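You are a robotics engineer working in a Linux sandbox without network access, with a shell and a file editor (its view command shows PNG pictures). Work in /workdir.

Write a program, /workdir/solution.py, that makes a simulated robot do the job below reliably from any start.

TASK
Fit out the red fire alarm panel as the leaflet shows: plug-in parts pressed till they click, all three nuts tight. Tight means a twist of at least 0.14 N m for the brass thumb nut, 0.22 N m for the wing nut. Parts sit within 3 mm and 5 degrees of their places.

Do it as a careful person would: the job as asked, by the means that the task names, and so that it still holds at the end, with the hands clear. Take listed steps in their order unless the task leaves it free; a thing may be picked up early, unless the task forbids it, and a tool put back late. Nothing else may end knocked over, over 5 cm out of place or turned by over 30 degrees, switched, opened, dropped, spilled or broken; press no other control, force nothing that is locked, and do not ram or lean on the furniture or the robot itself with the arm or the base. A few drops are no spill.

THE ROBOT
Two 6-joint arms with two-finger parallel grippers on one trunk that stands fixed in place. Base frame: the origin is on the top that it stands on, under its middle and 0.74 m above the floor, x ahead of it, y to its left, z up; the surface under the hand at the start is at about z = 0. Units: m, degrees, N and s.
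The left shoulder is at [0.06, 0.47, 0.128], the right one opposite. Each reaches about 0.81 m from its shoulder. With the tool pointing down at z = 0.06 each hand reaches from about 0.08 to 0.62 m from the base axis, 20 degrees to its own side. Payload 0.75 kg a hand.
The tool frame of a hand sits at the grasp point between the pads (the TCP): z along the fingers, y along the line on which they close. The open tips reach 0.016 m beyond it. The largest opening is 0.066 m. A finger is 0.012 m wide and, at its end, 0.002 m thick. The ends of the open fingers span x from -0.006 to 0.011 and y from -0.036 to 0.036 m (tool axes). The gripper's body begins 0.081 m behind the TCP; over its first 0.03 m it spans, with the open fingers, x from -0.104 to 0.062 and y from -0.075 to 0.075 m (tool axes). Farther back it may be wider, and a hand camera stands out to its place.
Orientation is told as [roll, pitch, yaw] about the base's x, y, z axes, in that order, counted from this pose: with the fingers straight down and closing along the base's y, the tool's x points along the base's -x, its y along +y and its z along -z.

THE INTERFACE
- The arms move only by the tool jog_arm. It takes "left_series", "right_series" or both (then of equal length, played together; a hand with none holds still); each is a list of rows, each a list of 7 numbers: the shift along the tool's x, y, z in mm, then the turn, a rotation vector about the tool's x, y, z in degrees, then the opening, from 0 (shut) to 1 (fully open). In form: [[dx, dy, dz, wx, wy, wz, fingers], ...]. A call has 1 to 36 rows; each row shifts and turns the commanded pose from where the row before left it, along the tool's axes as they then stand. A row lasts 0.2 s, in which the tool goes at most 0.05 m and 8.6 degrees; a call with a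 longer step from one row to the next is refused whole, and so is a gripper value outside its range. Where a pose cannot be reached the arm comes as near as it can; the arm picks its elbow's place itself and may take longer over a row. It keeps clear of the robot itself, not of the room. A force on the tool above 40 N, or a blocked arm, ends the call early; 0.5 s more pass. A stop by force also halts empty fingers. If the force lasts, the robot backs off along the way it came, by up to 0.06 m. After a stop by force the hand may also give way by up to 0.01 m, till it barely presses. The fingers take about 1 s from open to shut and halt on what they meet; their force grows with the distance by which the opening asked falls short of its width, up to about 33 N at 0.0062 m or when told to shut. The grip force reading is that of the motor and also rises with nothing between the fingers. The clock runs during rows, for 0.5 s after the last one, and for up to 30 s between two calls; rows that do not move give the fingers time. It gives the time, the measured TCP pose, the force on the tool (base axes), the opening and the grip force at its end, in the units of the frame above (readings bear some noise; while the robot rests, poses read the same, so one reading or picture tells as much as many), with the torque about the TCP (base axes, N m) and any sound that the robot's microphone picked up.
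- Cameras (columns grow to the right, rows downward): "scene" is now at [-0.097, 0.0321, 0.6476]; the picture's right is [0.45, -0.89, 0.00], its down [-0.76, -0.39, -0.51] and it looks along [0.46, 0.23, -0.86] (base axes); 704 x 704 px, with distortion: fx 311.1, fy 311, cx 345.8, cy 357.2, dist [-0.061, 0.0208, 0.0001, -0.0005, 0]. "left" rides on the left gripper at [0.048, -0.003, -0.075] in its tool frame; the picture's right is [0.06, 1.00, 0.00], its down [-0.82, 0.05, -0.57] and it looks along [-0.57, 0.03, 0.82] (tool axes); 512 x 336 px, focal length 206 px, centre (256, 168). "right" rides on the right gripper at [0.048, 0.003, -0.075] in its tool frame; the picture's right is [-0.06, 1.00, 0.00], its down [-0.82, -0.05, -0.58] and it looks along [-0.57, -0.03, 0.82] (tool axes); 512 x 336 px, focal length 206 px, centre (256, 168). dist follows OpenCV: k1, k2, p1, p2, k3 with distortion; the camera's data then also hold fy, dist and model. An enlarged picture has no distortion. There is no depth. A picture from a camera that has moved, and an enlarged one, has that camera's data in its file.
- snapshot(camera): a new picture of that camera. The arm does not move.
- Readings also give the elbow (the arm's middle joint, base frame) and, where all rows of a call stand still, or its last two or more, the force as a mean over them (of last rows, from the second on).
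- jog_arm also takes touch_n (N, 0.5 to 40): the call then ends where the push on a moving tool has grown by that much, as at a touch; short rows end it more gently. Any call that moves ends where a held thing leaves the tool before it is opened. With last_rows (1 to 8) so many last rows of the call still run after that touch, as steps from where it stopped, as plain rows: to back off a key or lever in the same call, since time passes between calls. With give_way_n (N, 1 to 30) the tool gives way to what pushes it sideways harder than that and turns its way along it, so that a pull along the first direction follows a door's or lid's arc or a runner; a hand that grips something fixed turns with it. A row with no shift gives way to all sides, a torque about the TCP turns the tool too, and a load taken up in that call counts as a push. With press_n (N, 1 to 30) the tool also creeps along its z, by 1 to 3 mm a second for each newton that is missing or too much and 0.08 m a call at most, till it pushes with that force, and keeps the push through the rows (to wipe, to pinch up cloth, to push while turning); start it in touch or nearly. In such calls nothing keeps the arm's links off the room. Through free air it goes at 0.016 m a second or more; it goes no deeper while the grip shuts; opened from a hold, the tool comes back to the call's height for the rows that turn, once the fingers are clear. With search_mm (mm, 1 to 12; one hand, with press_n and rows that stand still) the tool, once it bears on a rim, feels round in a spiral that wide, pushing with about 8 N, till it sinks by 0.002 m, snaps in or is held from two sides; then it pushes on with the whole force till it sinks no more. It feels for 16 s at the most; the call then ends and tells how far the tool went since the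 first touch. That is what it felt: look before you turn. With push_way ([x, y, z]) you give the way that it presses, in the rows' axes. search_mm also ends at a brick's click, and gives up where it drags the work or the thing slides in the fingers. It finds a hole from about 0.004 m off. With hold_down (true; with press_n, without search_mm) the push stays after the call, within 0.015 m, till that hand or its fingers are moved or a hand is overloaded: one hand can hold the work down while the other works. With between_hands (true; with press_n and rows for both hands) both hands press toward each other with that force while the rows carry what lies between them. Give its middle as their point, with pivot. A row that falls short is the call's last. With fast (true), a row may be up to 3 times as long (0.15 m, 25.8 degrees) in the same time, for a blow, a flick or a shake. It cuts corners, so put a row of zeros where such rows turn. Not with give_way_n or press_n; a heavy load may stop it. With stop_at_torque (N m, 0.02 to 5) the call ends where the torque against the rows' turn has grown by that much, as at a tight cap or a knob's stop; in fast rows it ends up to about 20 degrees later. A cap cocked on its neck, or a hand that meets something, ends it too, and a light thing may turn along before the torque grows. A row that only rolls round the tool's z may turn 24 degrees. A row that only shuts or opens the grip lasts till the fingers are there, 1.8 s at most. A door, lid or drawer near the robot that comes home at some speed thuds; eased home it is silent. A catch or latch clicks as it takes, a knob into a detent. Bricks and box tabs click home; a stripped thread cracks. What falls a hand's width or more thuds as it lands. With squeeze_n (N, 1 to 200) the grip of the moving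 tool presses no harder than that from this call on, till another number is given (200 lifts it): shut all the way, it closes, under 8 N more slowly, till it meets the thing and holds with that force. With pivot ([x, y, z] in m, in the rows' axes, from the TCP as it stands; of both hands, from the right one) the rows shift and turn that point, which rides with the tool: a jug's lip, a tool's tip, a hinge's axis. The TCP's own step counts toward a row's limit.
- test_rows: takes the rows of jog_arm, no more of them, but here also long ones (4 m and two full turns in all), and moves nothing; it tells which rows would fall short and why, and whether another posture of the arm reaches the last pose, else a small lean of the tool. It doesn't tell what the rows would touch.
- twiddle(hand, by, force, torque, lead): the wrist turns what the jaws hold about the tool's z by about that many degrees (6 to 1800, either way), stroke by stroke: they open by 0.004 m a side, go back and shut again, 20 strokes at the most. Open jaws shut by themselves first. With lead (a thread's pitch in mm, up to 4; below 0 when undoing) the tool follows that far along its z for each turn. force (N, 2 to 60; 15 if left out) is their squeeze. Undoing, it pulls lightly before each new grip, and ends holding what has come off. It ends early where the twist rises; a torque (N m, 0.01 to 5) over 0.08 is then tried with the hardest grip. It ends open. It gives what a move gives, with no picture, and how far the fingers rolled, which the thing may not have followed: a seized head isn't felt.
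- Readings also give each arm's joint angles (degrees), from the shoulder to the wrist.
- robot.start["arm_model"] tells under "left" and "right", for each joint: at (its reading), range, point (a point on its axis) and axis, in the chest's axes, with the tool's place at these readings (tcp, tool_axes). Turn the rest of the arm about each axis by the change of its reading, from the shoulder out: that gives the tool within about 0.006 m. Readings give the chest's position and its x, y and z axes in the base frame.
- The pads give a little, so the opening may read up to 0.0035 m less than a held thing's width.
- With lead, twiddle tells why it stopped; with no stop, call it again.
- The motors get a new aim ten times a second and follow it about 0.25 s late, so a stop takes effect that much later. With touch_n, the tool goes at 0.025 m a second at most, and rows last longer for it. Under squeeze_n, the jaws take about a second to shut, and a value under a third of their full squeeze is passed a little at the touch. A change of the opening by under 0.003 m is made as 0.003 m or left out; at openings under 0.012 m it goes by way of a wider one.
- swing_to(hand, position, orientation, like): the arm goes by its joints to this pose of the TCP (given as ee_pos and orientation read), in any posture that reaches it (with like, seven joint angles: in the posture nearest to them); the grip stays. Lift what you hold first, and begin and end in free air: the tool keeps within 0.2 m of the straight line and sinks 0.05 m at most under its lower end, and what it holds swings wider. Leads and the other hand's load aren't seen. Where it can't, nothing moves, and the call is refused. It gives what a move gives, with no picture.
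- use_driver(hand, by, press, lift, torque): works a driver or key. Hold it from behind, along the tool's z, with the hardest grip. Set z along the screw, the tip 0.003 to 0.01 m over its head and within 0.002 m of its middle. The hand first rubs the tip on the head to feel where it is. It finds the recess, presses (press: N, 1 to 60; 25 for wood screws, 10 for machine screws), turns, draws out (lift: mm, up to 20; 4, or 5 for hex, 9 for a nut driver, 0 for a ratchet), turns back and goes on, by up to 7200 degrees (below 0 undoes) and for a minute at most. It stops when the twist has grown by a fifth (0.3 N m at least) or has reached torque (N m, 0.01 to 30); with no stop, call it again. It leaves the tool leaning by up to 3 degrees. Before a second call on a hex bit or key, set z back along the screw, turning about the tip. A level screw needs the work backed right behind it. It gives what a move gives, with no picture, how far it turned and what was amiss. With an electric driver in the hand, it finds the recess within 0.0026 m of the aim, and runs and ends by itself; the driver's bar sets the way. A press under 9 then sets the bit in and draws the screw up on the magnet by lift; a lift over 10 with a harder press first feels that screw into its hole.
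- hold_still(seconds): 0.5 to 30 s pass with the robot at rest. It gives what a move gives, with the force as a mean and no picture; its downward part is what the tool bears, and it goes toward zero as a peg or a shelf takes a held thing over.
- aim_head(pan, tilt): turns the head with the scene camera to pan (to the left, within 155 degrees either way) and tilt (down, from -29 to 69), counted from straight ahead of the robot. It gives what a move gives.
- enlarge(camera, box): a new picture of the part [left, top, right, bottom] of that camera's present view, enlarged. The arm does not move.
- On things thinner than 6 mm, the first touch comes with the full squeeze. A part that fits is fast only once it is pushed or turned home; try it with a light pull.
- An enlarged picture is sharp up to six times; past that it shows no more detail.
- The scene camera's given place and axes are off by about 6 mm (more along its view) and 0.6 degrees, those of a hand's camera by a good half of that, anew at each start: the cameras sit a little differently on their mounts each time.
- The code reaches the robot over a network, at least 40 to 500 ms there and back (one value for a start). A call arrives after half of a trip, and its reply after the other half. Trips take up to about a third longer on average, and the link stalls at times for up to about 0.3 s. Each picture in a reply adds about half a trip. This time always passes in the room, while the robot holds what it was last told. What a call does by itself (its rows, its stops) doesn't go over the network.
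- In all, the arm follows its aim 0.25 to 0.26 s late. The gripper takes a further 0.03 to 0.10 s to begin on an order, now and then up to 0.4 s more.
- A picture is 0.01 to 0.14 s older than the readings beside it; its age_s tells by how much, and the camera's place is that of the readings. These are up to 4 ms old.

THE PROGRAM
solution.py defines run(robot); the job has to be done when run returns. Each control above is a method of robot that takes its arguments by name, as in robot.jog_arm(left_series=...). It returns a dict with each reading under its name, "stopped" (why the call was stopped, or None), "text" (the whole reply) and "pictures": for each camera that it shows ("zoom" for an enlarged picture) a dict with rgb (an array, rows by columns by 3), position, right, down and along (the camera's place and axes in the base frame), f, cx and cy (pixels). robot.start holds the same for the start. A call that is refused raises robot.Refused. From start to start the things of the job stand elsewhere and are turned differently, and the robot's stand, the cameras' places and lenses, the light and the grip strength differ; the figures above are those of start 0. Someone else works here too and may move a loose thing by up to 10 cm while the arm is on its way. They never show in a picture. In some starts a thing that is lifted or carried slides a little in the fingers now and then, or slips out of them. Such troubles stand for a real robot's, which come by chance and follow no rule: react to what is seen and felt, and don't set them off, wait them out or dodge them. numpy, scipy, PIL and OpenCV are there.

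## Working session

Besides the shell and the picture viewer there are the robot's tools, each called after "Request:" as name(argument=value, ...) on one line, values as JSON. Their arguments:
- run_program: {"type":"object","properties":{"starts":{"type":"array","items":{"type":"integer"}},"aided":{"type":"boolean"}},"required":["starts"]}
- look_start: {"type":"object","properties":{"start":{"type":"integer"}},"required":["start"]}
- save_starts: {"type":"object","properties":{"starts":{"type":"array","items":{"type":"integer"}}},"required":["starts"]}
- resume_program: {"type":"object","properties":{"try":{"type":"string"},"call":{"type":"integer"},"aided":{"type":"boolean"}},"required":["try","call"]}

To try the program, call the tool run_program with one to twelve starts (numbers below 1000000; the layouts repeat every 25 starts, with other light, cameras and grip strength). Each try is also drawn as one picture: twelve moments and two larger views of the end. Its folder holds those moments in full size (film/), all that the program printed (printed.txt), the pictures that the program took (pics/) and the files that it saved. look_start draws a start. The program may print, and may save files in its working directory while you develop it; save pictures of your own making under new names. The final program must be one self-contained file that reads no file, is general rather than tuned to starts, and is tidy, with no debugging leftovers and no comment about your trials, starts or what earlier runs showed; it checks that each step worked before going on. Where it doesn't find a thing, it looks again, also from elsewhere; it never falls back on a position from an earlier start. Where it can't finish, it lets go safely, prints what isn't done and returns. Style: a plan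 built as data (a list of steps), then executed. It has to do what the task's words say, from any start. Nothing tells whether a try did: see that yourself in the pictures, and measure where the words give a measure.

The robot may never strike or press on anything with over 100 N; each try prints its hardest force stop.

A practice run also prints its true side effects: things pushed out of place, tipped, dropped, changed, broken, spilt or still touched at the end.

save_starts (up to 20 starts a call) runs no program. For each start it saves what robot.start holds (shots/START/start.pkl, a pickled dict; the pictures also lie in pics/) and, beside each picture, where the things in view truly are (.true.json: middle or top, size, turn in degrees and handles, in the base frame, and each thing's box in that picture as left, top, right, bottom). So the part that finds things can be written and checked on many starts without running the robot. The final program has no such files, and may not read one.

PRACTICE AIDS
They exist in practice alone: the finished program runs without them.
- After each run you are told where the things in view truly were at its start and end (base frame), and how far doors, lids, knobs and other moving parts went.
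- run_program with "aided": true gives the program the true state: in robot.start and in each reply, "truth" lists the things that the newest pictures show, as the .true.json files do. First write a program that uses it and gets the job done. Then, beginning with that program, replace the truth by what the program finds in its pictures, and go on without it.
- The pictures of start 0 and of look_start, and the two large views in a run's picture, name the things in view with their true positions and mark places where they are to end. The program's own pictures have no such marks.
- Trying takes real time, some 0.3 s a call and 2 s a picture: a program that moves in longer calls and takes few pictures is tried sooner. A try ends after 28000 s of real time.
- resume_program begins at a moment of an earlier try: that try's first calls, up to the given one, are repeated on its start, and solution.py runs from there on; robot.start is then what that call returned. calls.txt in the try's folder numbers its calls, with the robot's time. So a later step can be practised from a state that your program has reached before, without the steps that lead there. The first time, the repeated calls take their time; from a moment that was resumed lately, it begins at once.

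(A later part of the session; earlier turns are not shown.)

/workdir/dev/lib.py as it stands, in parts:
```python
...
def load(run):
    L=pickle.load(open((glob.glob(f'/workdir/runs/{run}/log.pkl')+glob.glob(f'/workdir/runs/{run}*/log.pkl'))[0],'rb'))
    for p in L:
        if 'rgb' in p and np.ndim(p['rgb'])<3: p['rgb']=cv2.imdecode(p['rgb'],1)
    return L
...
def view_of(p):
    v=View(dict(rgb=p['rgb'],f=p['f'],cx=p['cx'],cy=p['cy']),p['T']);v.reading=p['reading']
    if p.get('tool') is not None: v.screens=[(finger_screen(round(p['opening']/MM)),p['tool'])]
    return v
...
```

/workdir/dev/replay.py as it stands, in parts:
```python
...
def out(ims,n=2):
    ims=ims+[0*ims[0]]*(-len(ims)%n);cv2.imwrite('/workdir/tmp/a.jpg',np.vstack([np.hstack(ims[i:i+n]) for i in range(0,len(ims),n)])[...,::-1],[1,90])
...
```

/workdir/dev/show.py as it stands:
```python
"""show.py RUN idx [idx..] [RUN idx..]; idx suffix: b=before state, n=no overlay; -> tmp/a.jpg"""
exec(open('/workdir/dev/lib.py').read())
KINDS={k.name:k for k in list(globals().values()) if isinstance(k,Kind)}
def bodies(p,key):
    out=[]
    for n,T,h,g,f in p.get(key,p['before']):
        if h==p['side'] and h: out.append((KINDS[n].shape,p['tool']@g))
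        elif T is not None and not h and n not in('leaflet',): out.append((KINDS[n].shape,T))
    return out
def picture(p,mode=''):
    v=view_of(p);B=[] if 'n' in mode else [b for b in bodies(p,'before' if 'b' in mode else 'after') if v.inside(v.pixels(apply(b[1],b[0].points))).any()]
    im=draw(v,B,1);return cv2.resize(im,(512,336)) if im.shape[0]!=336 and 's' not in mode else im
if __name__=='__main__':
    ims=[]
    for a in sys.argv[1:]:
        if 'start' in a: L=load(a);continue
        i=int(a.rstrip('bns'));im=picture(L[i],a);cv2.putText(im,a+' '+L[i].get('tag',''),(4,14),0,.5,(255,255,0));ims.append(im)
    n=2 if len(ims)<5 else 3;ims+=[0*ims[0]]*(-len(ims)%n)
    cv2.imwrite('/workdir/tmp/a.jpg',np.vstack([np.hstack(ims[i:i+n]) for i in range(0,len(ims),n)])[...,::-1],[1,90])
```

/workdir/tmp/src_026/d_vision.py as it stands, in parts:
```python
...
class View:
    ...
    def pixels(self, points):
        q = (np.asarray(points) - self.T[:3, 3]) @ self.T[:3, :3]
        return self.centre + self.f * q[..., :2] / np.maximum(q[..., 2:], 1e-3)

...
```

```bash
cd /workdir; sed -n '/^class Kind/,$p' src/c_models.py | cut -c1-190
```

```text
class Kind:
    """What all things of one sort share.

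    tint: brightness, red less green and green less blue, against the bench's, and how much the first may vary.
    hull: the boxes that it fills. turns: how many times it looks alike in a full turn about its z.
    rests: the ways it may lie, the usual one first. grips: (axis, width, spots) by which it may be held.
    marks: solids that tell the faces of a plain block apart. close: its solids for close views, if they differ."""

    def __init__(self, name, solids, tint, hull=None, turns=1, rests=(UPRIGHT,), grips=(), marks=(), close=(), spacing=1.5, dye=None):
        self.name, self.tint, self.turns, self.rests, self.grips = name, np.array(tint), turns, rests, grips
        self.shape, self.marked = Shape(solids, spacing, dye), bool(marks)
        self.close = Shape([*(close or solids), *marks], spacing) if marks or close else self.shape
        self.middle, self.size = self.shape.middle, self.shape.size
        self.hull = np.r_[self.middle, self.size / 2][None] if hull is None else spans(hull)
        self.likenesses = np.array([turn(z=2 * math.pi * i / turns) for i in range(turns)])
        self.corners = np.vstack([solid.corners for solid in solids])

    def resting(self, axes, x, y, ground):
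        """The pose with these axes whose middle is over a spot, and whose lowest corner is on the ground."""
        R = axes[:3, :3]
        return pose(np.r_[(x, y) - (R @ self.middle)[:2], ground - (self.corners @ R[2]).min()], R)


def finger_solids(opening, margin=0.0):
    solids = []
    for side in (-1, 1):
        def section(z, back, front, thick):
            inner = opening / 2 + 0.1 + (16 - z) * 0.095
            corners = ((back - margin, -margin), (front + margin, -margin),
                       (front + margin, thick + margin), (back - margin, thick + margin))
            return [(x, side * (inner + y), z) for x, y in corners]
        tip, knee = section(16 + margin, -1, 9.1, 1.7), section(-34, -18.3, 19, 18.85)
        solids.append(Solid(tip, knee, BLACK, rims=(True, False), sides=(0, 2)))
        if margin:
            solids += [Solid(knee, section(-48, -22, 31, 22), BLACK),
                       Solid(section(-48, -22, 31, 22), section(-62, -24, 31, 22), BLACK)]
    return solids


@functools.lru_cache(maxsize=None)
def finger_screen(opening):
    return Shape(finger_solids(opening, 1.0), 50)


def stud_end(corners):
    """The part of the tall stud that stands out over the batteries."""
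    return (rod(*TALL_STUD, 6, 68, 82.8, STEEL, corners=corners, rims=(False, False))
            + rod(*TALL_STUD, 6, 82.8, 84, STEEL, tip=4.1, corners=corners, sides=False))


def case_kind():
    rim, faint_rim = (collar(0, 0, 300, 220, 1, 29.8, 3, RED, bevel=1.2, sides=sides) for sides in ((1, 2), False))
    solids = box(0, 0, 296, 216, 0, 6, PINK, **UNLINED)
    hull = [span(0, 0, 300, 220, 0, 6), span(*TALL_STUD, 6, 6, 6, 84), span(113, -60, 27, 39.5, 6, 42),
            *(span(x, 0, 3, 220, 0, 30) for x in (-148.5, 148.5)), *(span(0, y, 300, 3, 0, 30) for y in (-108.5, 108.5)),
            span(-32, -62, 213, 32, 6, 16), span(118, 52, 46, 88, 6, 16)]
    for x, y in itertools.product((-55, 15), (13, 73)):
        solids += rod(x, y, 8.2, 6, 16.2, (STEEL, WHITE), corners=16, **TOP_RIM)
    for places, top, tip, taper in ((STUDS, 27.1, 3.3, 1), (PINS, 24.3, 2.4, 4)):
        for x, y in places:
            solids += rod(x, y, 11.2, 6, 16.2, ((90, 25, 10), BRASS), corners=6, start=30 * DEG, **TOP_RIM)
            solids += rod(x, y, 4.8, 16.2, top - taper, STEEL, corners=12, rims=(False, False))
            solids += rod(x, y, 4.8, top - taper, top, (STEEL, WHITE), tip=tip, corners=12, **TOP_RIM)
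            hull.append(span(x, y, 5, 5, 6, top))
    solids += rod(*TALL_STUD, 5.4, 6, 68, RED, corners=16, **UNLINED) + stud_end(10)
    for x in (-87, 23):
        solids += collar(x, -62, 102.9, 31.9, 6, 16, 2.8, (BLACK, SLATE))
    solids += collar(118, 52, 46.1, 88.1, 6, 15.9, 3.5, ((140, 65, 62), (170, 170, 170)), lead=1.7, sides=(1, 2))
    solids += box(113, -60, 27.2, 39.5, 6, 36.1, (BLACK, SLATE)) + collar(113, -60, 26.4, 38.8, 36.1, 42.1, 2, (BLACK, SLATE))
    return Kind("case", rim + solids, (-0.35, 0.81, 0.04, 0.3), hull, close=faint_rim + solids, spacing=2.5)


def board_kind():
    solids = box(0, 0, 210, 99.8, 0, 2, ((40, 100, 55), (70, 125, 85)), sides=False)
    hull = [span(0, 0, 210, 100, 0, 2), span(0, 0, 30, 20, 2, 28), span(60, -32, 27, 27, 2, 7)]
    for x, y in STUDS + PINS:
        solids += rod(x + 20, y - 43, 6.4, 1.9, 2.02, (50, 50, 50), corners=12, **TOP_RIM)
    sockets = [(x, 36, 28.8, 17.8, 10, 2.15, colour, 0.9) for x, colour in zip((-57, -19, 19, 57), (ORANGE, BLUE, YELLOW, WHITE))]
    sockets += [(x, -8, 9.8, 49.8, 12, 2.7, WHITE, 1.45) for x in (-76, -42)]
    sockets += [(x, 2, 19.65, 24.65, 8, 2.1, ((45, 45, 47), (95, 95, 98)), 1) for x in (42, 74)]
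    sockets += [(x, -36, 28.6, 14.6, 9, 2, (BLACK, SLATE), 1) for x in (-12, 24)]
    for x, y, length, width, top, wall, colour, lead in sockets:
        solids += collar(x, y, length, width, 2, top, wall, colour, lead)
        hull.append(span(x, y, length, width, 2, top))
    solids += ring(60, -32, 27, 2, 7.2, 2.2, WHITE, 1)
    for i in range(-3, 4):
        solids += box(i * 28 / 6, 0, 2, 20, 2, 28, ((15, 15, 15), (50, 50, 52)))
    solids += box(0, 0, 29.8, 19.8, 2, 5, (15, 15, 15), **UNLINED)
    return Kind("circuit board", solids, (-0.5, -0.42, 0.27, 0.4), hull, spacing=2.0,
                grips=((0, 30, ((0, 0, 14),)), (1, 20, ((0, 0, 14),))))


def mat_kind():
    solids, hull = box(0, 0, 216, 268, 0, 6, (75, 78, 82), 1), [span(0, 0, 216, 268, 0, 6)]
    pockets = [(x, -99, 28.4, 17, 11) for x in (-78, -26, 26, 78)] + [(x, -41, 28.4, 14, 11) for x in (26, 78)]
    for x, y, length, width, top in pockets + [(x, 75, 8.6, 49.7, 15.7) for x in (-78, -26)]:
        solids += collar(x, y, length, width, 6, top, 1.5, (BLACK, SLATE))
        hull.append(span(x, y, length, width, 6, top))
    return Kind("mat", solids, (-0.44, -0.03, -0.05, 0.12), hull, spacing=4.0)


def rest_kind():
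    sizes = ((0, 0, 220, 80, 0, 4), (-65, 0, 10, 79.6, 4, 14), (65, 0, 10, 79.6, 4, 14))
    return Kind("board rest", [box(*size, SLATE)[0] for size in sizes], (-0.55, -0.03, -0.04, 0.15),
                [span(*size) for size in sizes], 2, spacing=3.0)


def stand_hull(x, y, width):
    """Steps that cover a leaflet stand whose lower edge is at x, y; it leans back towards +y."""
    return [(x - width / 2, x + width / 2, y + 0.52 * low - 1, y + 200, low, high)
            for low, high in itertools.pairwise((*range(0, 120, 6), *range(120, 271, 15)))]


def leaflet_kind():
    """The lower part of the sheet, with its two pictures of the finished panel."""
    def strip(x, width, sides):
        return Solid(oblong(x, 1.5, width, 3, 1), oblong(x, 55.5, width, 3, 101), (190, 190, 185), rims=(True, False), sides=sides)

    solids = [strip(0, 340, False), strip(-190, 40, (0,)), strip(190, 40, (1,))]
    for picture in (((73, 12), (166.5, 12), (166.5, 81), (73, 81)), ((-97, 31), (-4, 11.5), (14, 69.5), (-79, 88.5))):
        solids.append(Solid(*([(u, 0.475 * v + y, 0.88 * v + 1) for u, v in picture] for y in (1, -0.2)), (100, 30, 30), **TOP_RIM))
    return Kind("leaflet", solids, (0.25, 0.06, 0.08, 0.2), stand_hull(0, 0, 430), spacing=3.0)


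def neighbour_kind():
    """The job next door, known by its green block: with it go a bin, a smoke alarm, a tray and a leaflet stand."""
    solids = box(0, 0, 98, 55, 0, 12, (160, 185, 135)) + box(0, 0, 60, 22, 11, 12.1, WHITE, **TOP_RIM)
    hull = [span(0, 0, 100, 58, 0, 13), span(12, -107, 66, 96, 0, 33), span(170, -59, 140, 140, 0, 62),
            span(95, -59, 30, 30, 0, 10), span(335, -77, 110, 110, 0, 25), *stand_hull(171, 112, 440)]
    return Kind("neighbour", solids, (0.25, -0.06, 0.24, 0.15), hull, spacing=3.0)


def plug_kind(name, colour, tint):
    keyed = box(0, 0, 24, 13, 3, 21, colour, 0.8) + box(0, 1.22, 24, 10.55, 0, 4, colour, 0.5, rims=(True, False))
    marks = []
    for x in (-7.5, 0, 7.5):
        marks += rod(x, 0, 4.6, 20, 21.05, (150, 150, 150), corners=12, **TOP_RIM) + box(x, -6.05, 4.8, 1, 11.5, 17.2, (45, 40, 42))
    return Kind(name + " plug", box(0, 0, 24, 13, 0, 21, colour, 1), tint, rests=(ON_FRONT, UPRIGHT, ON_SIDE), marks=marks, close=keyed,
                grips=((0, 24, ((0, 0, 6), (0, 0, 10.5), (0, 0, 14))), (1, 13, ((0, 0, 7), (0, 0, 14))), (2, 21, ((0, 0, 10.5),))))


def thumb_nut_kind():
    solids = rod(0, 0, 19.9, 3.9, 14, BRASS) + rod(0, 0, 12, 0, 3.9, BRASS, corners=16)
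    solids += rod(0, 0, 5.7, 13, 14.02, (40, 30, 10), corners=12, **TOP_RIM)
    solids += rod(0, 0, 7.6, -0.02, 1, (90, 65, 20), corners=12, rims=(True, False), sides=False)
    return Kind("thumb nut", solids, (-0.2, 0.21, 0.74, 0.6), turns=24, rests=(UPRIGHT, ON_FRONT, ON_HEAD),
                grips=((0, 20, ((0, 0, 9),)), (2, 14, ((0, 0, 7),))))


def wing_nut_kind():
    solids = rod(0, 0, 15.2, 0, 8.2, STEEL, corners=20) + rod(0, 0, 6.7, -0.02, 8.22, (40, 40, 40), corners=12, sides=False)
    wing = ((5, 1), (9.8, 1), (18.1, 9), (17.3, 16.5), (15.6, 18.4), (9, 17.3), (5, 8.4))
    solids += [Solid(*([(side * x, y, z) for x, z in wing] for y in (-1.6, 1.6)), STEEL, 0.5) for side in (-1, 1)]
    hull = [span(0, 0, 15, 15, 0, 8), span(-12.8, 0, 9.6, 3, 3, 18), span(12.8, 0, 9.6, 3, 3, 18)]
    rests = (ON_FRONT, *(turn(y=a * DEG) @ ON_FRONT for a in (-17, 17)), ON_WINGS, UPRIGHT)
    return Kind("wing nut", solids, (-0.15, -0.03, -0.01, 0.5), hull, 2, rests, spacing=1.0,
                grips=((0, 35.5, ((0, 0, 12),)), (1, 15, ((0, 0, 6),))))


def display_kind():
    solids = box(0, 0, 48.2, 64, 8, 22, WHITE, 0.6) + box(0, 0, 43.3, 59.2, 21, 22.1, (45, 45, 47), **TOP_RIM)
    solids += box(0, 19.1, 37.1, 14.6, 21, 22.2, (130, 180, 125), **TOP_RIM) + box(0, -32, 40, 0.4, 12, 20, GREEN)
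    for y, colour in ((2.4, (200, 55, 50)), (-8.9, YELLOW), (-20.2, (50, 170, 85))):
        solids += rod(-14.1, y, 7.4, 21, 22.2, colour, corners=10, **TOP_RIM)
    solids += box(0, 0, 22, 34, 0, 8, BLACK, **UNLINED)
    return Kind("display", solids, (-0.2, 0, 0.02, 0.7), [span(0, 0, 48, 64, 8, 22), span(0, 0, 22, 34, 0, 8)], spacing=2.0,
                rests=(UPRIGHT, ON_HEAD, ON_FRONT, ON_FRONT.T, ON_SIDE, ON_SIDE.T),
                grips=((0, 48, [(0, y, 14) for y in (0, -18, 18)]), (1, 64, [(x, 0, 16) for x in (0, -15, 15)]),
                       (2, 14, [(x, y, 15) for x in (-17, 17) for y in (-24, 24)])))


def supply_kind():
    solids = box(0, 0, 37.8, 79.8, 0, 46.2, (130, 132, 132), 0.5)
    for i in range(-4, 5):
        solids += box(0, 7.5 * i, 26, 2.8, 45, 46.3, (50, 50, 50), **TOP_RIM)
    return Kind("power supply", solids, (-0.1, -0.03, 0, 0.5), turns=2, rests=(UPRIGHT, ON_SIDE, ON_FRONT, ON_HEAD), spacing=2.5,
                grips=((0, 38, ((0, 0, 29), (0, -20, 29), (0, 20, 29))), (2, 46, ((0, 0, 23),))))


def strap_kind():
    solids = box(0, 0, 140, 32.6, 9, 12, YELLOW, 0.4) + rod(0, 0, 7.4, 11, 12.05, (40, 35, 15), corners=12, **TOP_RIM)
    solids += box(0, -14.8, 140, 3, 0, 9, YELLOW, 0.4) + box(0, 14.8, 140, 3, 0, 9, YELLOW, 0.4)
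    return Kind("strap", solids, (-0.04, 0.17, 0.94, 0.3), turns=2, rests=(UPRIGHT, ON_FRONT, ON_HEAD, ON_SIDE), spacing=2.0,
                grips=((1, 33, [(x, 0, 6) for x in (-55, -28, 0, 28, 55)]), (2, 12, [(x, 11, 6) for x in (-60, -30, 0, 30, 60)])))


CASE, BOARD, MAT, REST, LEAFLET, NEIGHBOUR = case_kind(), board_kind(), mat_kind(), rest_kind(), leaflet_kind(), neighbour_kind()
STUD_END = Shape(stud_end(24), 1.2)
THUMB_NUT, WING_NUT, DISPLAY, SUPPLY, STRAP = thumb_nut_kind(), wing_nut_kind(), display_kind(), supply_kind(), strap_kind()
ORANGE_PLUG = plug_kind("orange", ORANGE, (-0.12, 0.58, 0.64, 0.3))
BLUE_PLUG = plug_kind("blue", BLUE, (-0.17, -0.38, -0.5, 0.3))
YELLOW_PLUG = plug_kind("yellow", YELLOW, (0.07, 0.18, 0.97, 0.25))
WHITE_PLUG = plug_kind("white", WHITE, (0.48, 0.03, 0.03, 0.15))
CARD_BLUE = (35, 70, 135)
CARD = Kind("card", box(0, 0, 4.3, 44, 0, 40, CARD_BLUE, 0.7) + box(0, 0, 6, 18, 19, 33, BLACK)
            + box(0, 0, 4.4, 38, 0.7, 7.6, (150, 120, 40)),
            (-0.6, -0.33, -0.42, 0.5), [span(0, 0, 4.2, 44, 0, 40)], 2, (UPRIGHT, ON_SIDE),
            ((0, 4, ((0, 0, 26), *((0, y, z) for y in (-15, 15) for z in (12, 31)))), (1, 44, ((0, 0, 18), (0, 0, 30)))), dye=CARD_BLUE)
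RELAY = Kind("relay", box(0, 0, 15.3, 20, 0, 24, GREY, 0.8), (0.1, -0.03, -0.04, 0.18), None, 2, (ON_SIDE, ON_FRONT, UPRIGHT),
             ((1, 20, ((0, 0, 6), (0, 0, 12), (0, 0, 16))), (0, 15, ((0, 0, 7), (0, 0, 15))), (2, 24, ((0, 0, 12),))),
             box(0, 0, 8.1, 12.2, 23, 24.05, (200, 195, 180), **TOP_RIM))
FUSE = Kind("fuse", box(0, 0, 24, 10, 0, 20, (190, 45, 40), 0.8), (-0.27, 0.97, 0.05, 0.35), None, 2, (ON_FRONT, UPRIGHT, ON_SIDE),
            ((0, 24, ((0, 0, 6), (0, 0, 10), (0, 0, 13.5))), (1, 10, ((0, 0, 7), (0, 0, 13.5))), (2, 20, ((0, 0, 10),))),
            box(0, 0, 16.4, 3.8, 19, 20.05, (170, 170, 170), **TOP_RIM))
BUZZER = Kind("buzzer", rod(0, 0, 22, 0, 16, (BLACK, SLATE), bevel=0.8) + rod(0, 0, 4.3, 15, 16.05, WHITE, corners=16, **TOP_RIM),
              (-0.67, 0, -0.03, 0.2), None, 24, (UPRIGHT, ON_FRONT), ((0, 22, ((0, 0, 10.5),)), (2, 16, ((0, 0, 8),))),
              rod(0, 0, 4.3, 15, 16.05, WHITE, corners=12, **TOP_RIM), rod(0, 0, 22, 0, 16, (BLACK, SLATE), bevel=0.8))
BATTERY = Kind("battery", box(0, 0, 96, 25, 0, 62, (45, 45, 50), 0.6), (-0.9, -0.03, -0.04, 0.3), None, 2, (UPRIGHT, ON_FRONT, ON_SIDE),
               ((1, 25, ((0, 0, 42), (-20, 0, 42), (20, 0, 42))), (2, 62, ((0, 0, 31),))),
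               box(-18, -12.1, 48, 1, 41, 51, (45, 45, 51), **UNLINED), spacing=3.0)
```

```bash
cd /workdir; cat > tmp/t66.py <<'E'
exec(open('/workdir/dev/replay.py').read())
R=pickle.load(open('/workdir/tmp/truth.pkl','rb'))
r=R['026_start93']
views=[view_of({**p,'rgb':cv2.imdecode(p['rgb'],1)}) for p in r['pics']]
ims=[]
for pt in ((.404,.296,.03),(.481,-.351,.01)):
    pt=np.array(pt);v=sorted(views,key=lambda v:-np.min([p:=v.pixels(pt),(v.width,v.height)-p]))[0]
    c=v.pixels(pt);im=(255*(v.rgb/255.)**.7).astype('u1')
    ims.append(cv2.resize(cv2.getRectSubPix(im,(300,300),tuple(map(float,c))),None,fx=2,fy=2,interpolation=cv2.INTER_CUBIC))
out(ims,2)
print([(n,(T[:3,3]*1000).round()) for n,T in r['true'] if n in('battery','display')])
E
python3 tmp/t66.py
```

```text
[('battery', array([591., 404.,   2.])), ('battery', array([404., 296.,   0.]))]
```

View /workdir/tmp/a.jpg

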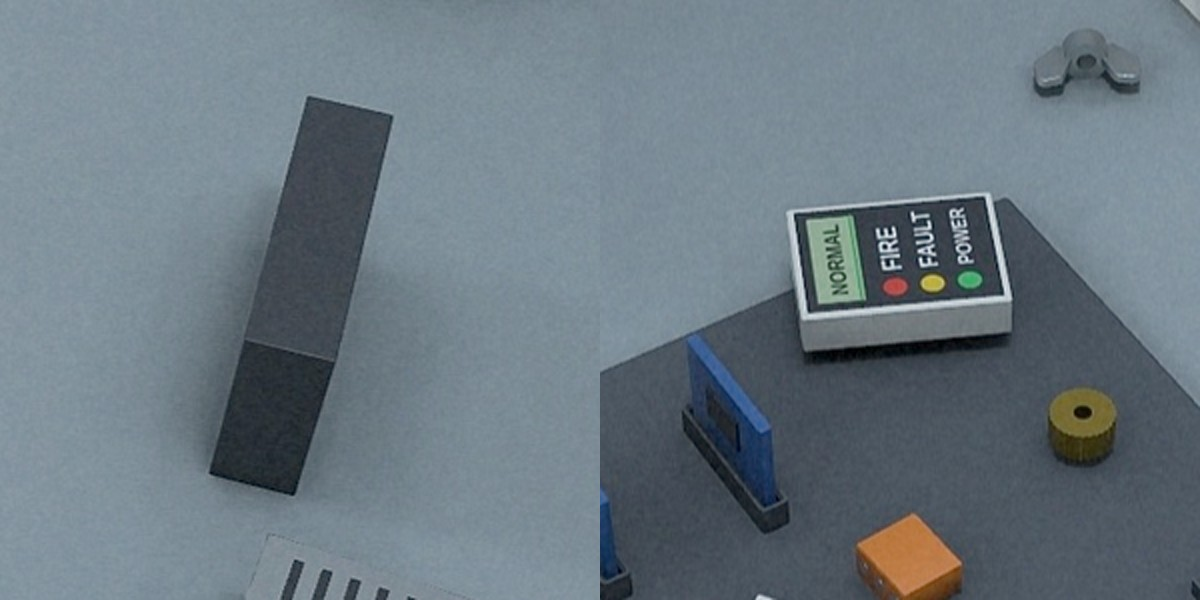

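```bash
cd /workdir; cat src/d_vision.py
```

```text
# ---------------------------------------------------------------------------
# Vision: shapes are matched to the edges of pictures.
# ---------------------------------------------------------------------------

def tone(rgb):
    """Colours on a scale where equal ratios look about equally far apart."""
    return np.log(np.asarray(rgb, np.float32) + np.float32(22))


def chroma(tones):
    return tones - tones.mean(-1, keepdims=True)


def dye_share(chromas, dye):
    """How much of a hue there is in colours, from 0 to 1."""
    hue = unit(chroma(tone(dye)))
    along = chromas @ hue
    return np.clip((along - np.linalg.norm(chromas - along[..., None] * hue, axis=-1) - 0.03) / 0.3, 0, 1)


def edge_maps(tones, faint):
    """How much edge there is in each of eight directions; a slope as small as faint counts half."""
    gx, gy = cv2.Scharr(tones, -1, 1, 0) / 32, cv2.Scharr(tones, -1, 0, 1) / 32
    xx, xy, yy = (gx * gx).sum(2), (gx * gy).sum(2), (gy * gy).sum(2)
    strength = np.hypot(xx - yy, 2 * xy)
    strength = strength / (strength + np.float32(faint) ** 2)
    angle = np.arctan2(2 * xy, xx - yy)
    maps = [strength * np.maximum(np.cos(angle - np.float32(k * math.pi / 4)), 0) ** 2 for k in range(8)]
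    return [cv2.GaussianBlur(m, (0, 0), 0.7) for m in maps]


def camera_pose(picture):
    axes = np.stack([picture["right"], picture["down"], picture["along"]], 1)
    return pose(picture["position"], Rotation.from_matrix(axes).as_matrix())


class View:
    """A picture without distortion, its camera's pose, and (shape, pose) pairs that may hide things in it."""

    def __init__(self, picture, T=None, screens=()):
        self.rgb = np.asarray(picture["rgb"])
        self.height, self.width = self.rgb.shape[:2]
        self.f = picture["f"]
        self.centre = np.array([picture["cx"], picture["cy"]]) - 0.5
        self.T = camera_pose(picture) if T is None else T
        self.screens = list(screens)
        self.reading = None

    @property
    @functools.lru_cache(maxsize=4)
    def tones(self):
        return cv2.GaussianBlur(tone(self.rgb), (0, 0), 0.8)

    def grain(self):
        steps = np.linalg.norm(self.tones[::4, 2::4] - self.tones[::4, :-2:4], axis=2) / 2
        return max(float(np.median(steps)), 0.003)

    @functools.lru_cache(maxsize=3)
    def stain(self, dye):
        """How much of a hue each pixel has, once the colour cast is taken off."""
        chromas = chroma(self.tones)
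        some = chromas[::4, ::4].reshape(-1, 3)
        return dye_share(chromas - np.average(some, 0, np.exp(-100 * (some ** 2).sum(1)) + 1e-9), dye).astype(np.float32)

    def pixels(self, points):
        q = (np.asarray(points) - self.T[:3, 3]) @ self.T[:3, :3]
        return self.centre + self.f * q[..., :2] / np.maximum(q[..., 2:], 1e-3)

    def depth(self, points):
        return (np.asarray(points) - self.T[:3, 3]) @ self.T[:3, 2]

    def rays(self, pixels):
        flat = (np.asarray(pixels) - self.centre) / self.f
        return np.concatenate([flat, np.ones_like(flat[..., :1])], -1) @ self.T[:3, :3].T

    def on_level(self, pixels, z):
        rays = self.rays(pixels)
        return self.T[:3, 3] + rays * ((z - self.T[2, 3]) / rays[..., 2:])

    def inside(self, pixels, margin=3):
        return ((pixels > margin) & (pixels < np.array([self.width, self.height]) - 1 - margin)).all(-1)

    def sample(self, image, pixels):
        grid = np.asarray(pixels, np.float32)
        grid = grid if grid.ndim == 3 else grid[:, None]
        values = cv2.remap(image, grid[..., 0], grid[..., 1], cv2.INTER_LINEAR, borderMode=cv2.BORDER_REPLICATE)
        return values if np.ndim(pixels) == 3 else values[:, 0]

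    def behind(self, bodies, pixels, blur):
        """Which of these pixels lie within the outlines of some bodies."""
        mask = np.zeros((self.height, self.width), np.uint8)
        for shape, T in bodies:
            for solid in shape.solids:
                cv2.fillConvexPoly(mask, cv2.convexHull(self.pixels(apply(T, solid.corners)).astype(np.int32)), 1)
        return self.sample(cv2.dilate(mask, np.ones((blur, blur))), pixels) > 0

    def cast(self, pixels, bodies):
        """What each pixel would show: depth, number of the body and of its solid, colour and face normal."""
        count = len(pixels)
        depth, which, part = np.full(count, 9.0), np.full(count, -1), np.full(count, -1)
        colour, normal = np.zeros((count, 3)), np.zeros((count, 3))
        rays = self.rays(pixels)
        for number, (shape, T) in enumerate(bodies):
            corners = apply(T, shape.boxes)
            spots = self.pixels(corners)
            low, high = spots.min(1), spots.max(1)
            ray, solid = np.nonzero((pixels[:, :1] > low[:, 0]) & (pixels[:, :1] < high[:, 0])
                                    & (pixels[:, 1:] > low[:, 1]) & (pixels[:, 1:] < high[:, 1]))
            if not len(ray):
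                continue
            eye = apply(inverse(T), self.T[:3, 3])
            outside = (shape.planes[..., :3] @ eye + shape.planes[..., 3])[solid]
            rate = np.einsum("ijk,ik->ij", shape.planes[solid, :, :3], rays[ray] @ T[:3, :3])
            reach = -outside / np.where(np.abs(rate) < 1e-9, 1e-9, rate)
            entering = np.where(rate <= -1e-9, reach, -9.0)
            face, near = entering.argmax(1), entering.max(1)
            hit = (near < np.where(rate > -1e-9, reach, 9.0).min(1)) & (near > 0) & (near < depth[ray])
            order = np.flatnonzero(hit)[np.argsort(-near[hit])]
            ray, solid = ray[order], solid[order]
            depth[ray], which[ray], part[ray] = near[order], number, solid
            colour[ray] = shape.colours[solid, face[order]]
            normal[ray] = shape.planes[solid, face[order], :3] @ T[:3, :3].T
        return depth, which, part, colour, normal

    @functools.lru_cache(maxsize=2)
    def slope(self, scale, dye=None):
        """The edge maps at a reduced size; where a dye is sought, half of them is its own edges."""
        def small(image):
            return np.atleast_3d(cv2.resize(image, None, fx=1 / scale, fy=1 / scale, interpolation=cv2.INTER_AREA))

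        maps = edge_maps(small(self.tones), 0.012 + 2.5 * self.grain / scale)
        return [(a + b) / 2 for a, b in zip(maps, edge_maps(small(self.stain(dye)).repeat(3, 2), 0.12))] if dye else maps


def pixel_grid(view, low, high):
    pixels = np.stack(np.meshgrid(*np.linspace(low, high, 70).T), -1).reshape(-1, 2)
    return pixels[view.inside(pixels)]


class Outline:
    """The edge points of a shape that a view should show, with the change of colour across each."""

    def __init__(self, view, shape, T, others=(), most=700):
        R = T[:3, :3]
        eye = apply(inverse(T), view.T[:3, 3])
        sight = unit(eye - shape.points)
        front_a, front_b = (sight * shape.face_a).sum(1) > 0, (sight * shape.face_b).sum(1) > 0
        bend = (shape.face_a * shape.face_b).sum(1)
        points = apply(T, shape.points)
        pixels = view.pixels(points)
        wanted = (front_a ^ front_b) | (front_a & front_b & (bend < 0.9))
        wanted &= view.inside(pixels) & (view.depth(points) > 0.02) & (np.abs((sight * shape.along).sum(1)) < 0.97)
        index = np.flatnonzero(wanted)
        if len(index) > 2 * most:
            index = index[np.linspace(0, len(index) - 1, 2 * most).astype(int)]
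        points, pixels = points[index], pixels[index]
        along = unit(view.pixels(points + shape.along[index] @ R.T * 1e-4) - pixels)
        across = np.c_[-along[:, 1], along[:, 0]]
        bodies = [(shape, T), *others, *view.screens]
        probes = np.vstack([pixels - 1.3 * across, pixels + 1.3 * across, pixels])
        depth, which, part, colour, normal = (a.reshape(3, len(index), *a.shape[1:]) for a in view.cast(probes, bodies))
        own = view.depth(points)
        depth = np.where((which == 0) & (part == shape.owner[index]), own, depth)
        shown = (depth[2] > own - 0.4 * MM) & (depth[:2] > own * (1 - 8 / view.f) - MM).all(0)
        shown &= (which <= len(others)).all(0)
        shades = tone(colour * (0.62 + 0.38 * np.clip(normal[..., 2:], -0.5, 1)))
        change = shades[1] - shades[0]
        bare = (which[:2] < 0).any(0)
        hue = chroma(shades)
        change[bare] = (hue[1] - hue[0])[bare]
        shown &= bare | (np.abs(change).max(1) > 0.01) | ((normal[0] * normal[1]).sum(1) < 0.9)
        shown &= (which[:2] >= 0).any(0)
        index = index[shown]
        outward = unit(shape.face_a[index] + shape.face_b[index])
        limb = unit(np.cross(sight[index], shape.along[index]))
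        limb *= np.sign((limb * outward).sum(1))[:, None]
        bulge = np.where((front_a ^ front_b)[index, None], limb, outward)
        inward = (shape.face_a[index] + shape.face_b[index]) / np.maximum(1 + bend[index, None], 0.5)
        self.index = index
        self.points = apply(T, shape.points[index] + shape.bevel[index, None] * (bulge - inward))
        self.pixels, self.across, self.change = view.pixels(self.points), across[shown], change[shown]
        self.weight = np.where(bare | (np.abs(change).max(1) > 0.2), 1.0, 0.6)[shown]
        self.view = view

    def measure(self, reach):
        """Finds the picture's edges across each point, up to so many pixels away."""
        view = self.view
        steps = np.arange(-reach - 2, reach + 3.0)
        line = self.pixels[:, None] + steps[:, None] * self.across[:, None]
        side = 1.5 * self.across[:, None, ::-1] * (1, -1)
        profile = sum(view.sample(view.tones, line + k * side) for k in (-1, 0, 1)) / 3
        slope = (profile[:, 2:] - profile[:, :-2]) / 2
        size = np.linalg.norm(slope, axis=2)
        before, here, after = size[:, :-2], size[:, 1:-1], size[:, 2:]
        peak = (here > before) & (here >= after)
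        self.offsets = steps[2:-2] + np.clip(0.5 * (after - before) / np.maximum(2 * here - before - after, 1e-6), -1, 1)
        agree = (slope[:, 1:-1] * unit(self.change)[:, None]).sum(2) / (here + 1e-6)
        hue = chroma(self.change)
        despite_glare = (slope[:, 1:-1] * unit(hue)[:, None]).sum(2) / (0.35 * here + 0.01)
        agree = np.where(np.linalg.norm(hue, axis=1, keepdims=True) > 0.3, np.maximum(agree, despite_glare), agree)
        trust = 0.95 * np.minimum(np.linalg.norm(self.change, axis=1) / 0.7, 1)[:, None]
        clear = here ** 2 / (here ** 2 + (0.006 + 2 * view.grain) ** 2) * (0.6 + 0.4 * here / (here + 0.1))
        self.votes = peak * clear * (1 - trust * np.clip(0.6 - agree, 0, 1))

    def rates(self, about):
        """Pixels across the edge for each of the six parts of a step of the shape."""
        view = self.view
        flat = (self.pixels - view.centre) / view.f
        push = np.c_[self.across, -(flat * self.across).sum(1)] @ view.T[:3, :3].T
        push *= (view.f / view.depth(self.points))[:, None]
        return np.c_[push, np.cross(self.points - about, push)]

    def match(self, moved, spread):
        """The likeliest edge offset for each point, and the faith in it."""
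        odds = self.votes * np.exp(-0.5 * ((self.offsets - moved[:, None]) / spread) ** 2)
        total = odds.sum(1)
        return (odds * self.offsets).sum(1) / (total + 1e-9), self.weight * total / (total + 0.25)

    def agreement(self, moved, spread=1.0):
        return (self.votes * np.exp(-0.5 * ((self.offsets - moved[:, None]) / spread) ** 2)).max(1)


def doubt(position, angle, axes=None):
    """The stiffness that holds a fit to its guess, from the likely errors along and about each axis."""
    stiffness = np.diag(1 / np.r_[np.broadcast_to(position, 3), np.broadcast_to(angle, 3)] ** 2)
    frame = np.kron(np.eye(2), np.eye(3) if axes is None else axes[:3, :3])
    return frame @ stiffness @ frame.T


class Fit:
    """A pose found in pictures: score is the share of the expected edges that are there."""

    def __init__(self, T, score=0.0, count=0, stiffness=None):
        self.T, self.score, self.count, self.stiffness = T, score, count, stiffness


def spill(view, shape, T, others):
    """The share of a shape's dye in the picture round it that lies outside it and belongs to nothing else."""
    corners = view.pixels(apply(T, shape.boxes.reshape(-1, 3)))
    margin = 7 * MM * view.f / max(float(view.depth(apply(T, shape.middle))), 0.02)
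    pixels = pixel_grid(view, corners.min(0) - margin, corners.max(0) + margin)
    if not len(pixels):
        return 1.0
    own = view.behind([(shape, T)], pixels, 5)
    _, which, _, colour, _ = view.cast(pixels, [*others, *view.screens])
    foreign = (which >= len(others)) | (dye_share(chroma(tone(colour)), shape.dye) > 0.3)
    stain = np.maximum(view.sample(view.stain(shape.dye), pixels) - 0.25, 0)
    return float((stain @ ~(own | foreign) + 3) / (stain @ (own | ~foreign) + 3))


def borrowed(view, shape, T, others):
    """The share of a shape's edges, beyond chance, that run on past its ends and so belong to something larger."""
    outline = Outline(view, shape, T, others, most=200)
    pixels, along = outline.pixels, outline.across[:, ::-1] * (1, -1)
    if len(pixels) < 8:
        return 0.0

    def edge_at(run, spread):
        outline.pixels = pixels + run * along
        outline.measure(4)
        return outline.agreement(np.zeros(len(pixels)), spread) * view.inside(outline.pixels)

    ends = view.pixels(apply(T, shape.boxes.reshape(-1, 3))) @ along.T - (pixels * along).sum(1)
    mm = MM * view.f / view.depth(apply(T, shape.middle))
    beyond = [np.minimum(edge_at(end[:, None] + 2 * way, 2), edge_at(end[:, None] + 7 * way, 2.5))
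              for end, way in ((ends.max(0), mm), (ends.min(0), -mm))]
    return max(float(np.average(np.minimum(edge_at(0, 1), np.maximum(*beyond)), weights=outline.weight)) - 0.12, 0.0)


def refine(views, shape, T, stiffness, others=(), spreads=(3.0, 1.5, 0.9), guess=None):
    """Moves a shape (or one shape for each view) till its edges lie on those of the views."""
    guess = T if guess is None else guess
    shapes = shape if isinstance(shape, list) else [shape] * len(views)
    fit = Fit(T)
    for spread in spreads:
        outlines = [o for o in (Outline(v, s, T, others) for v, s in zip(views, shapes)) if len(o.points)]
        if sum(len(o.points) for o in outlines) < 8:
            return Fit(T)
        for outline in outlines:
            outline.measure(int(2.5 * spread + 2))
        rates = [o.rates(T[:3, 3]) for o in outlines]
        step, away = np.zeros(6), difference(T, guess)
        for _ in range(5):
            seen, pull = np.zeros((6, 6)), -stiffness @ away
            for outline, J in zip(outlines, rates):
                offset, faith = outline.match(J @ step, spread)
                faith = faith / (0.5 + spread) ** 2
                seen, pull = seen + (J.T * faith) @ J, pull + J.T @ (faith * offset)
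            step = np.linalg.solve(seen + stiffness, pull)
        T = nudged(T, step)
        weights = np.concatenate([o.weight for o in outlines])
        agree = np.concatenate([o.agreement(J @ step) for o, J in zip(outlines, rates)])
        fit = Fit(T, float(agree @ weights / weights.sum()), len(weights), seen)
    if shapes[-1].dye:
        fit.score -= max(spill(views[-1], shapes[-1], T, others) - 0.04, 0)
    return fit


def search(view, shape, poses, reach, others=(), grain=0.7 * MM, keep=3, level=True):
    """Slides each pose over the view by up to reach; gives the best few as (score, pose)."""
    found = []
    for T in poses:
        middle = apply(T, shape.middle)
        size = view.f / max(float(view.depth(middle)), 0.02)
        scale = int(np.clip(round(grain * size), 1, 10))
        outline = Outline(view, shape, T, others, most=160)
        if len(outline.points) < 8:
            continue
        maps = view.slope(scale, shape.dye)
        span = max(1, int(reach * size / scale))
        spots = np.rint((outline.pixels + 0.5) / scale - 0.5).astype(int)
        ways = np.rint(np.arctan2(outline.across[:, 1], outline.across[:, 0]) * 8 / math.pi).astype(int) % 8
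        total = np.zeros((2 * span + 1, 2 * span + 1), np.float32)
        height, width = maps[0].shape
        for (u, v), way, weight in zip(spots, ways, outline.weight):
            left, top = max(u - span, 0), max(v - span, 0)
            patch = maps[way][top:min(v + span + 1, height), left:min(u + span + 1, width)]
            top, left = top - v + span, left - u + span
            total[top:top + patch.shape[0], left:left + patch.shape[1]] += np.float32(weight) * patch
        total /= outline.weight.sum()
        for _ in range(min(keep, 2)):
            v, u = np.unravel_index(total.argmax(), total.shape)
            pixel = view.pixels(middle) + scale * np.array([u - span, v - span])
            there = view.on_level(pixel, middle[2]) if level else view.T[:3, 3] + view.rays(pixel) * view.depth(middle)
            found.append((float(total[v, u]), pose(there - middle) @ T))
            total[max(v - 3, 0):v + 4, max(u - 3, 0):u + 4] = 0
    return sorted(found, key=lambda f: -f[0])[:keep]


def fit_leaning(view, shape, fit, settle, others, grain):
    """Tries a thing tipped every way, as it is where it leans on something; settle fits it from a rough pose."""
    for tip in (24 * DEG, 12 * DEG):
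        middle = apply(fit.T, shape.middle)
        poses = [nudged(fit.T, np.r_[0, 0, 0, tip * math.cos(a), tip * math.sin(a), spin * DEG], middle)
                 for a in np.arange(8) * math.pi / 4 for spin in (-8, 8)]
        tipped = [settle(T) for _, T in search(view, shape, poses, 4 * MM + shape.size.max() / 10, others, grain, level=False)]
        fit = max([fit, *tipped], key=lambda f: f.score - 0.05 * (f is not fit))
    return fit


def mark_evidence(view, marked, T, others):
    """Above nothing where a view shows the marks that a block in this pose would show, below where it lacks them."""
    corners = view.pixels(apply(T, marked.boxes[0]))
    pixels = pixel_grid(view, corners.min(0), corners.max(0))
    if not len(pixels):
        return 0.0
    depth, which, part, colour, normal = view.cast(pixels, [(marked, T), *others, *view.screens])
    odd = (part > 0) & (colour != marked.colours[0, 0]).any(1)
    local = apply(inverse(T), view.T[:3, 3] + view.rays(pixels) * depth[:, None])
    inner = (which == 0) & ((np.abs(local - marked.middle) > marked.size / 2 - 1.3 * MM).sum(1) < 2)
    mm = MM * view.f / view.depth(apply(T, marked.middle))
    tones, evidence = view.sample(cv2.GaussianBlur(view.tones, (0, 0), mm / 4), pixels), 0.0
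    for face, by_chance in ((T[:3, 2], 1.55), (-T[:3, 1], 2.8)):
        marks, plain = (inner & (normal @ face > 0.9) & wanted for wanted in (odd, part == 0))
        if min(marks.sum(), plain.sum()) > 15:
            u, v = ((pixels - pixels[plain].mean(0)) / mm / 10).T
            shading, weights = np.c_[np.ones_like(u), u, v, u * u, u * v, v * v], plain[:, None]
            for _ in range(3):
                oddness = np.linalg.norm(tones - shading @ np.linalg.lstsq(shading * weights, tones * weights, rcond=None)[0], axis=1)
                weights = (plain / (1 + (oddness / 0.03) ** 2))[:, None]
            contrast = (np.percentile(oddness[marks], 60) + 0.004) / (np.percentile(oddness[plain], 60) + 0.008)
            facing = face @ unit(view.T[:3, 3] - apply(T, marked.middle))
            evidence += 0.15 * np.clip(math.log(contrast / by_chance), -0.6, 1) * np.clip(2 * facing, 0, 1) * min(marks.sum() / 60, 1)
    return evidence
```

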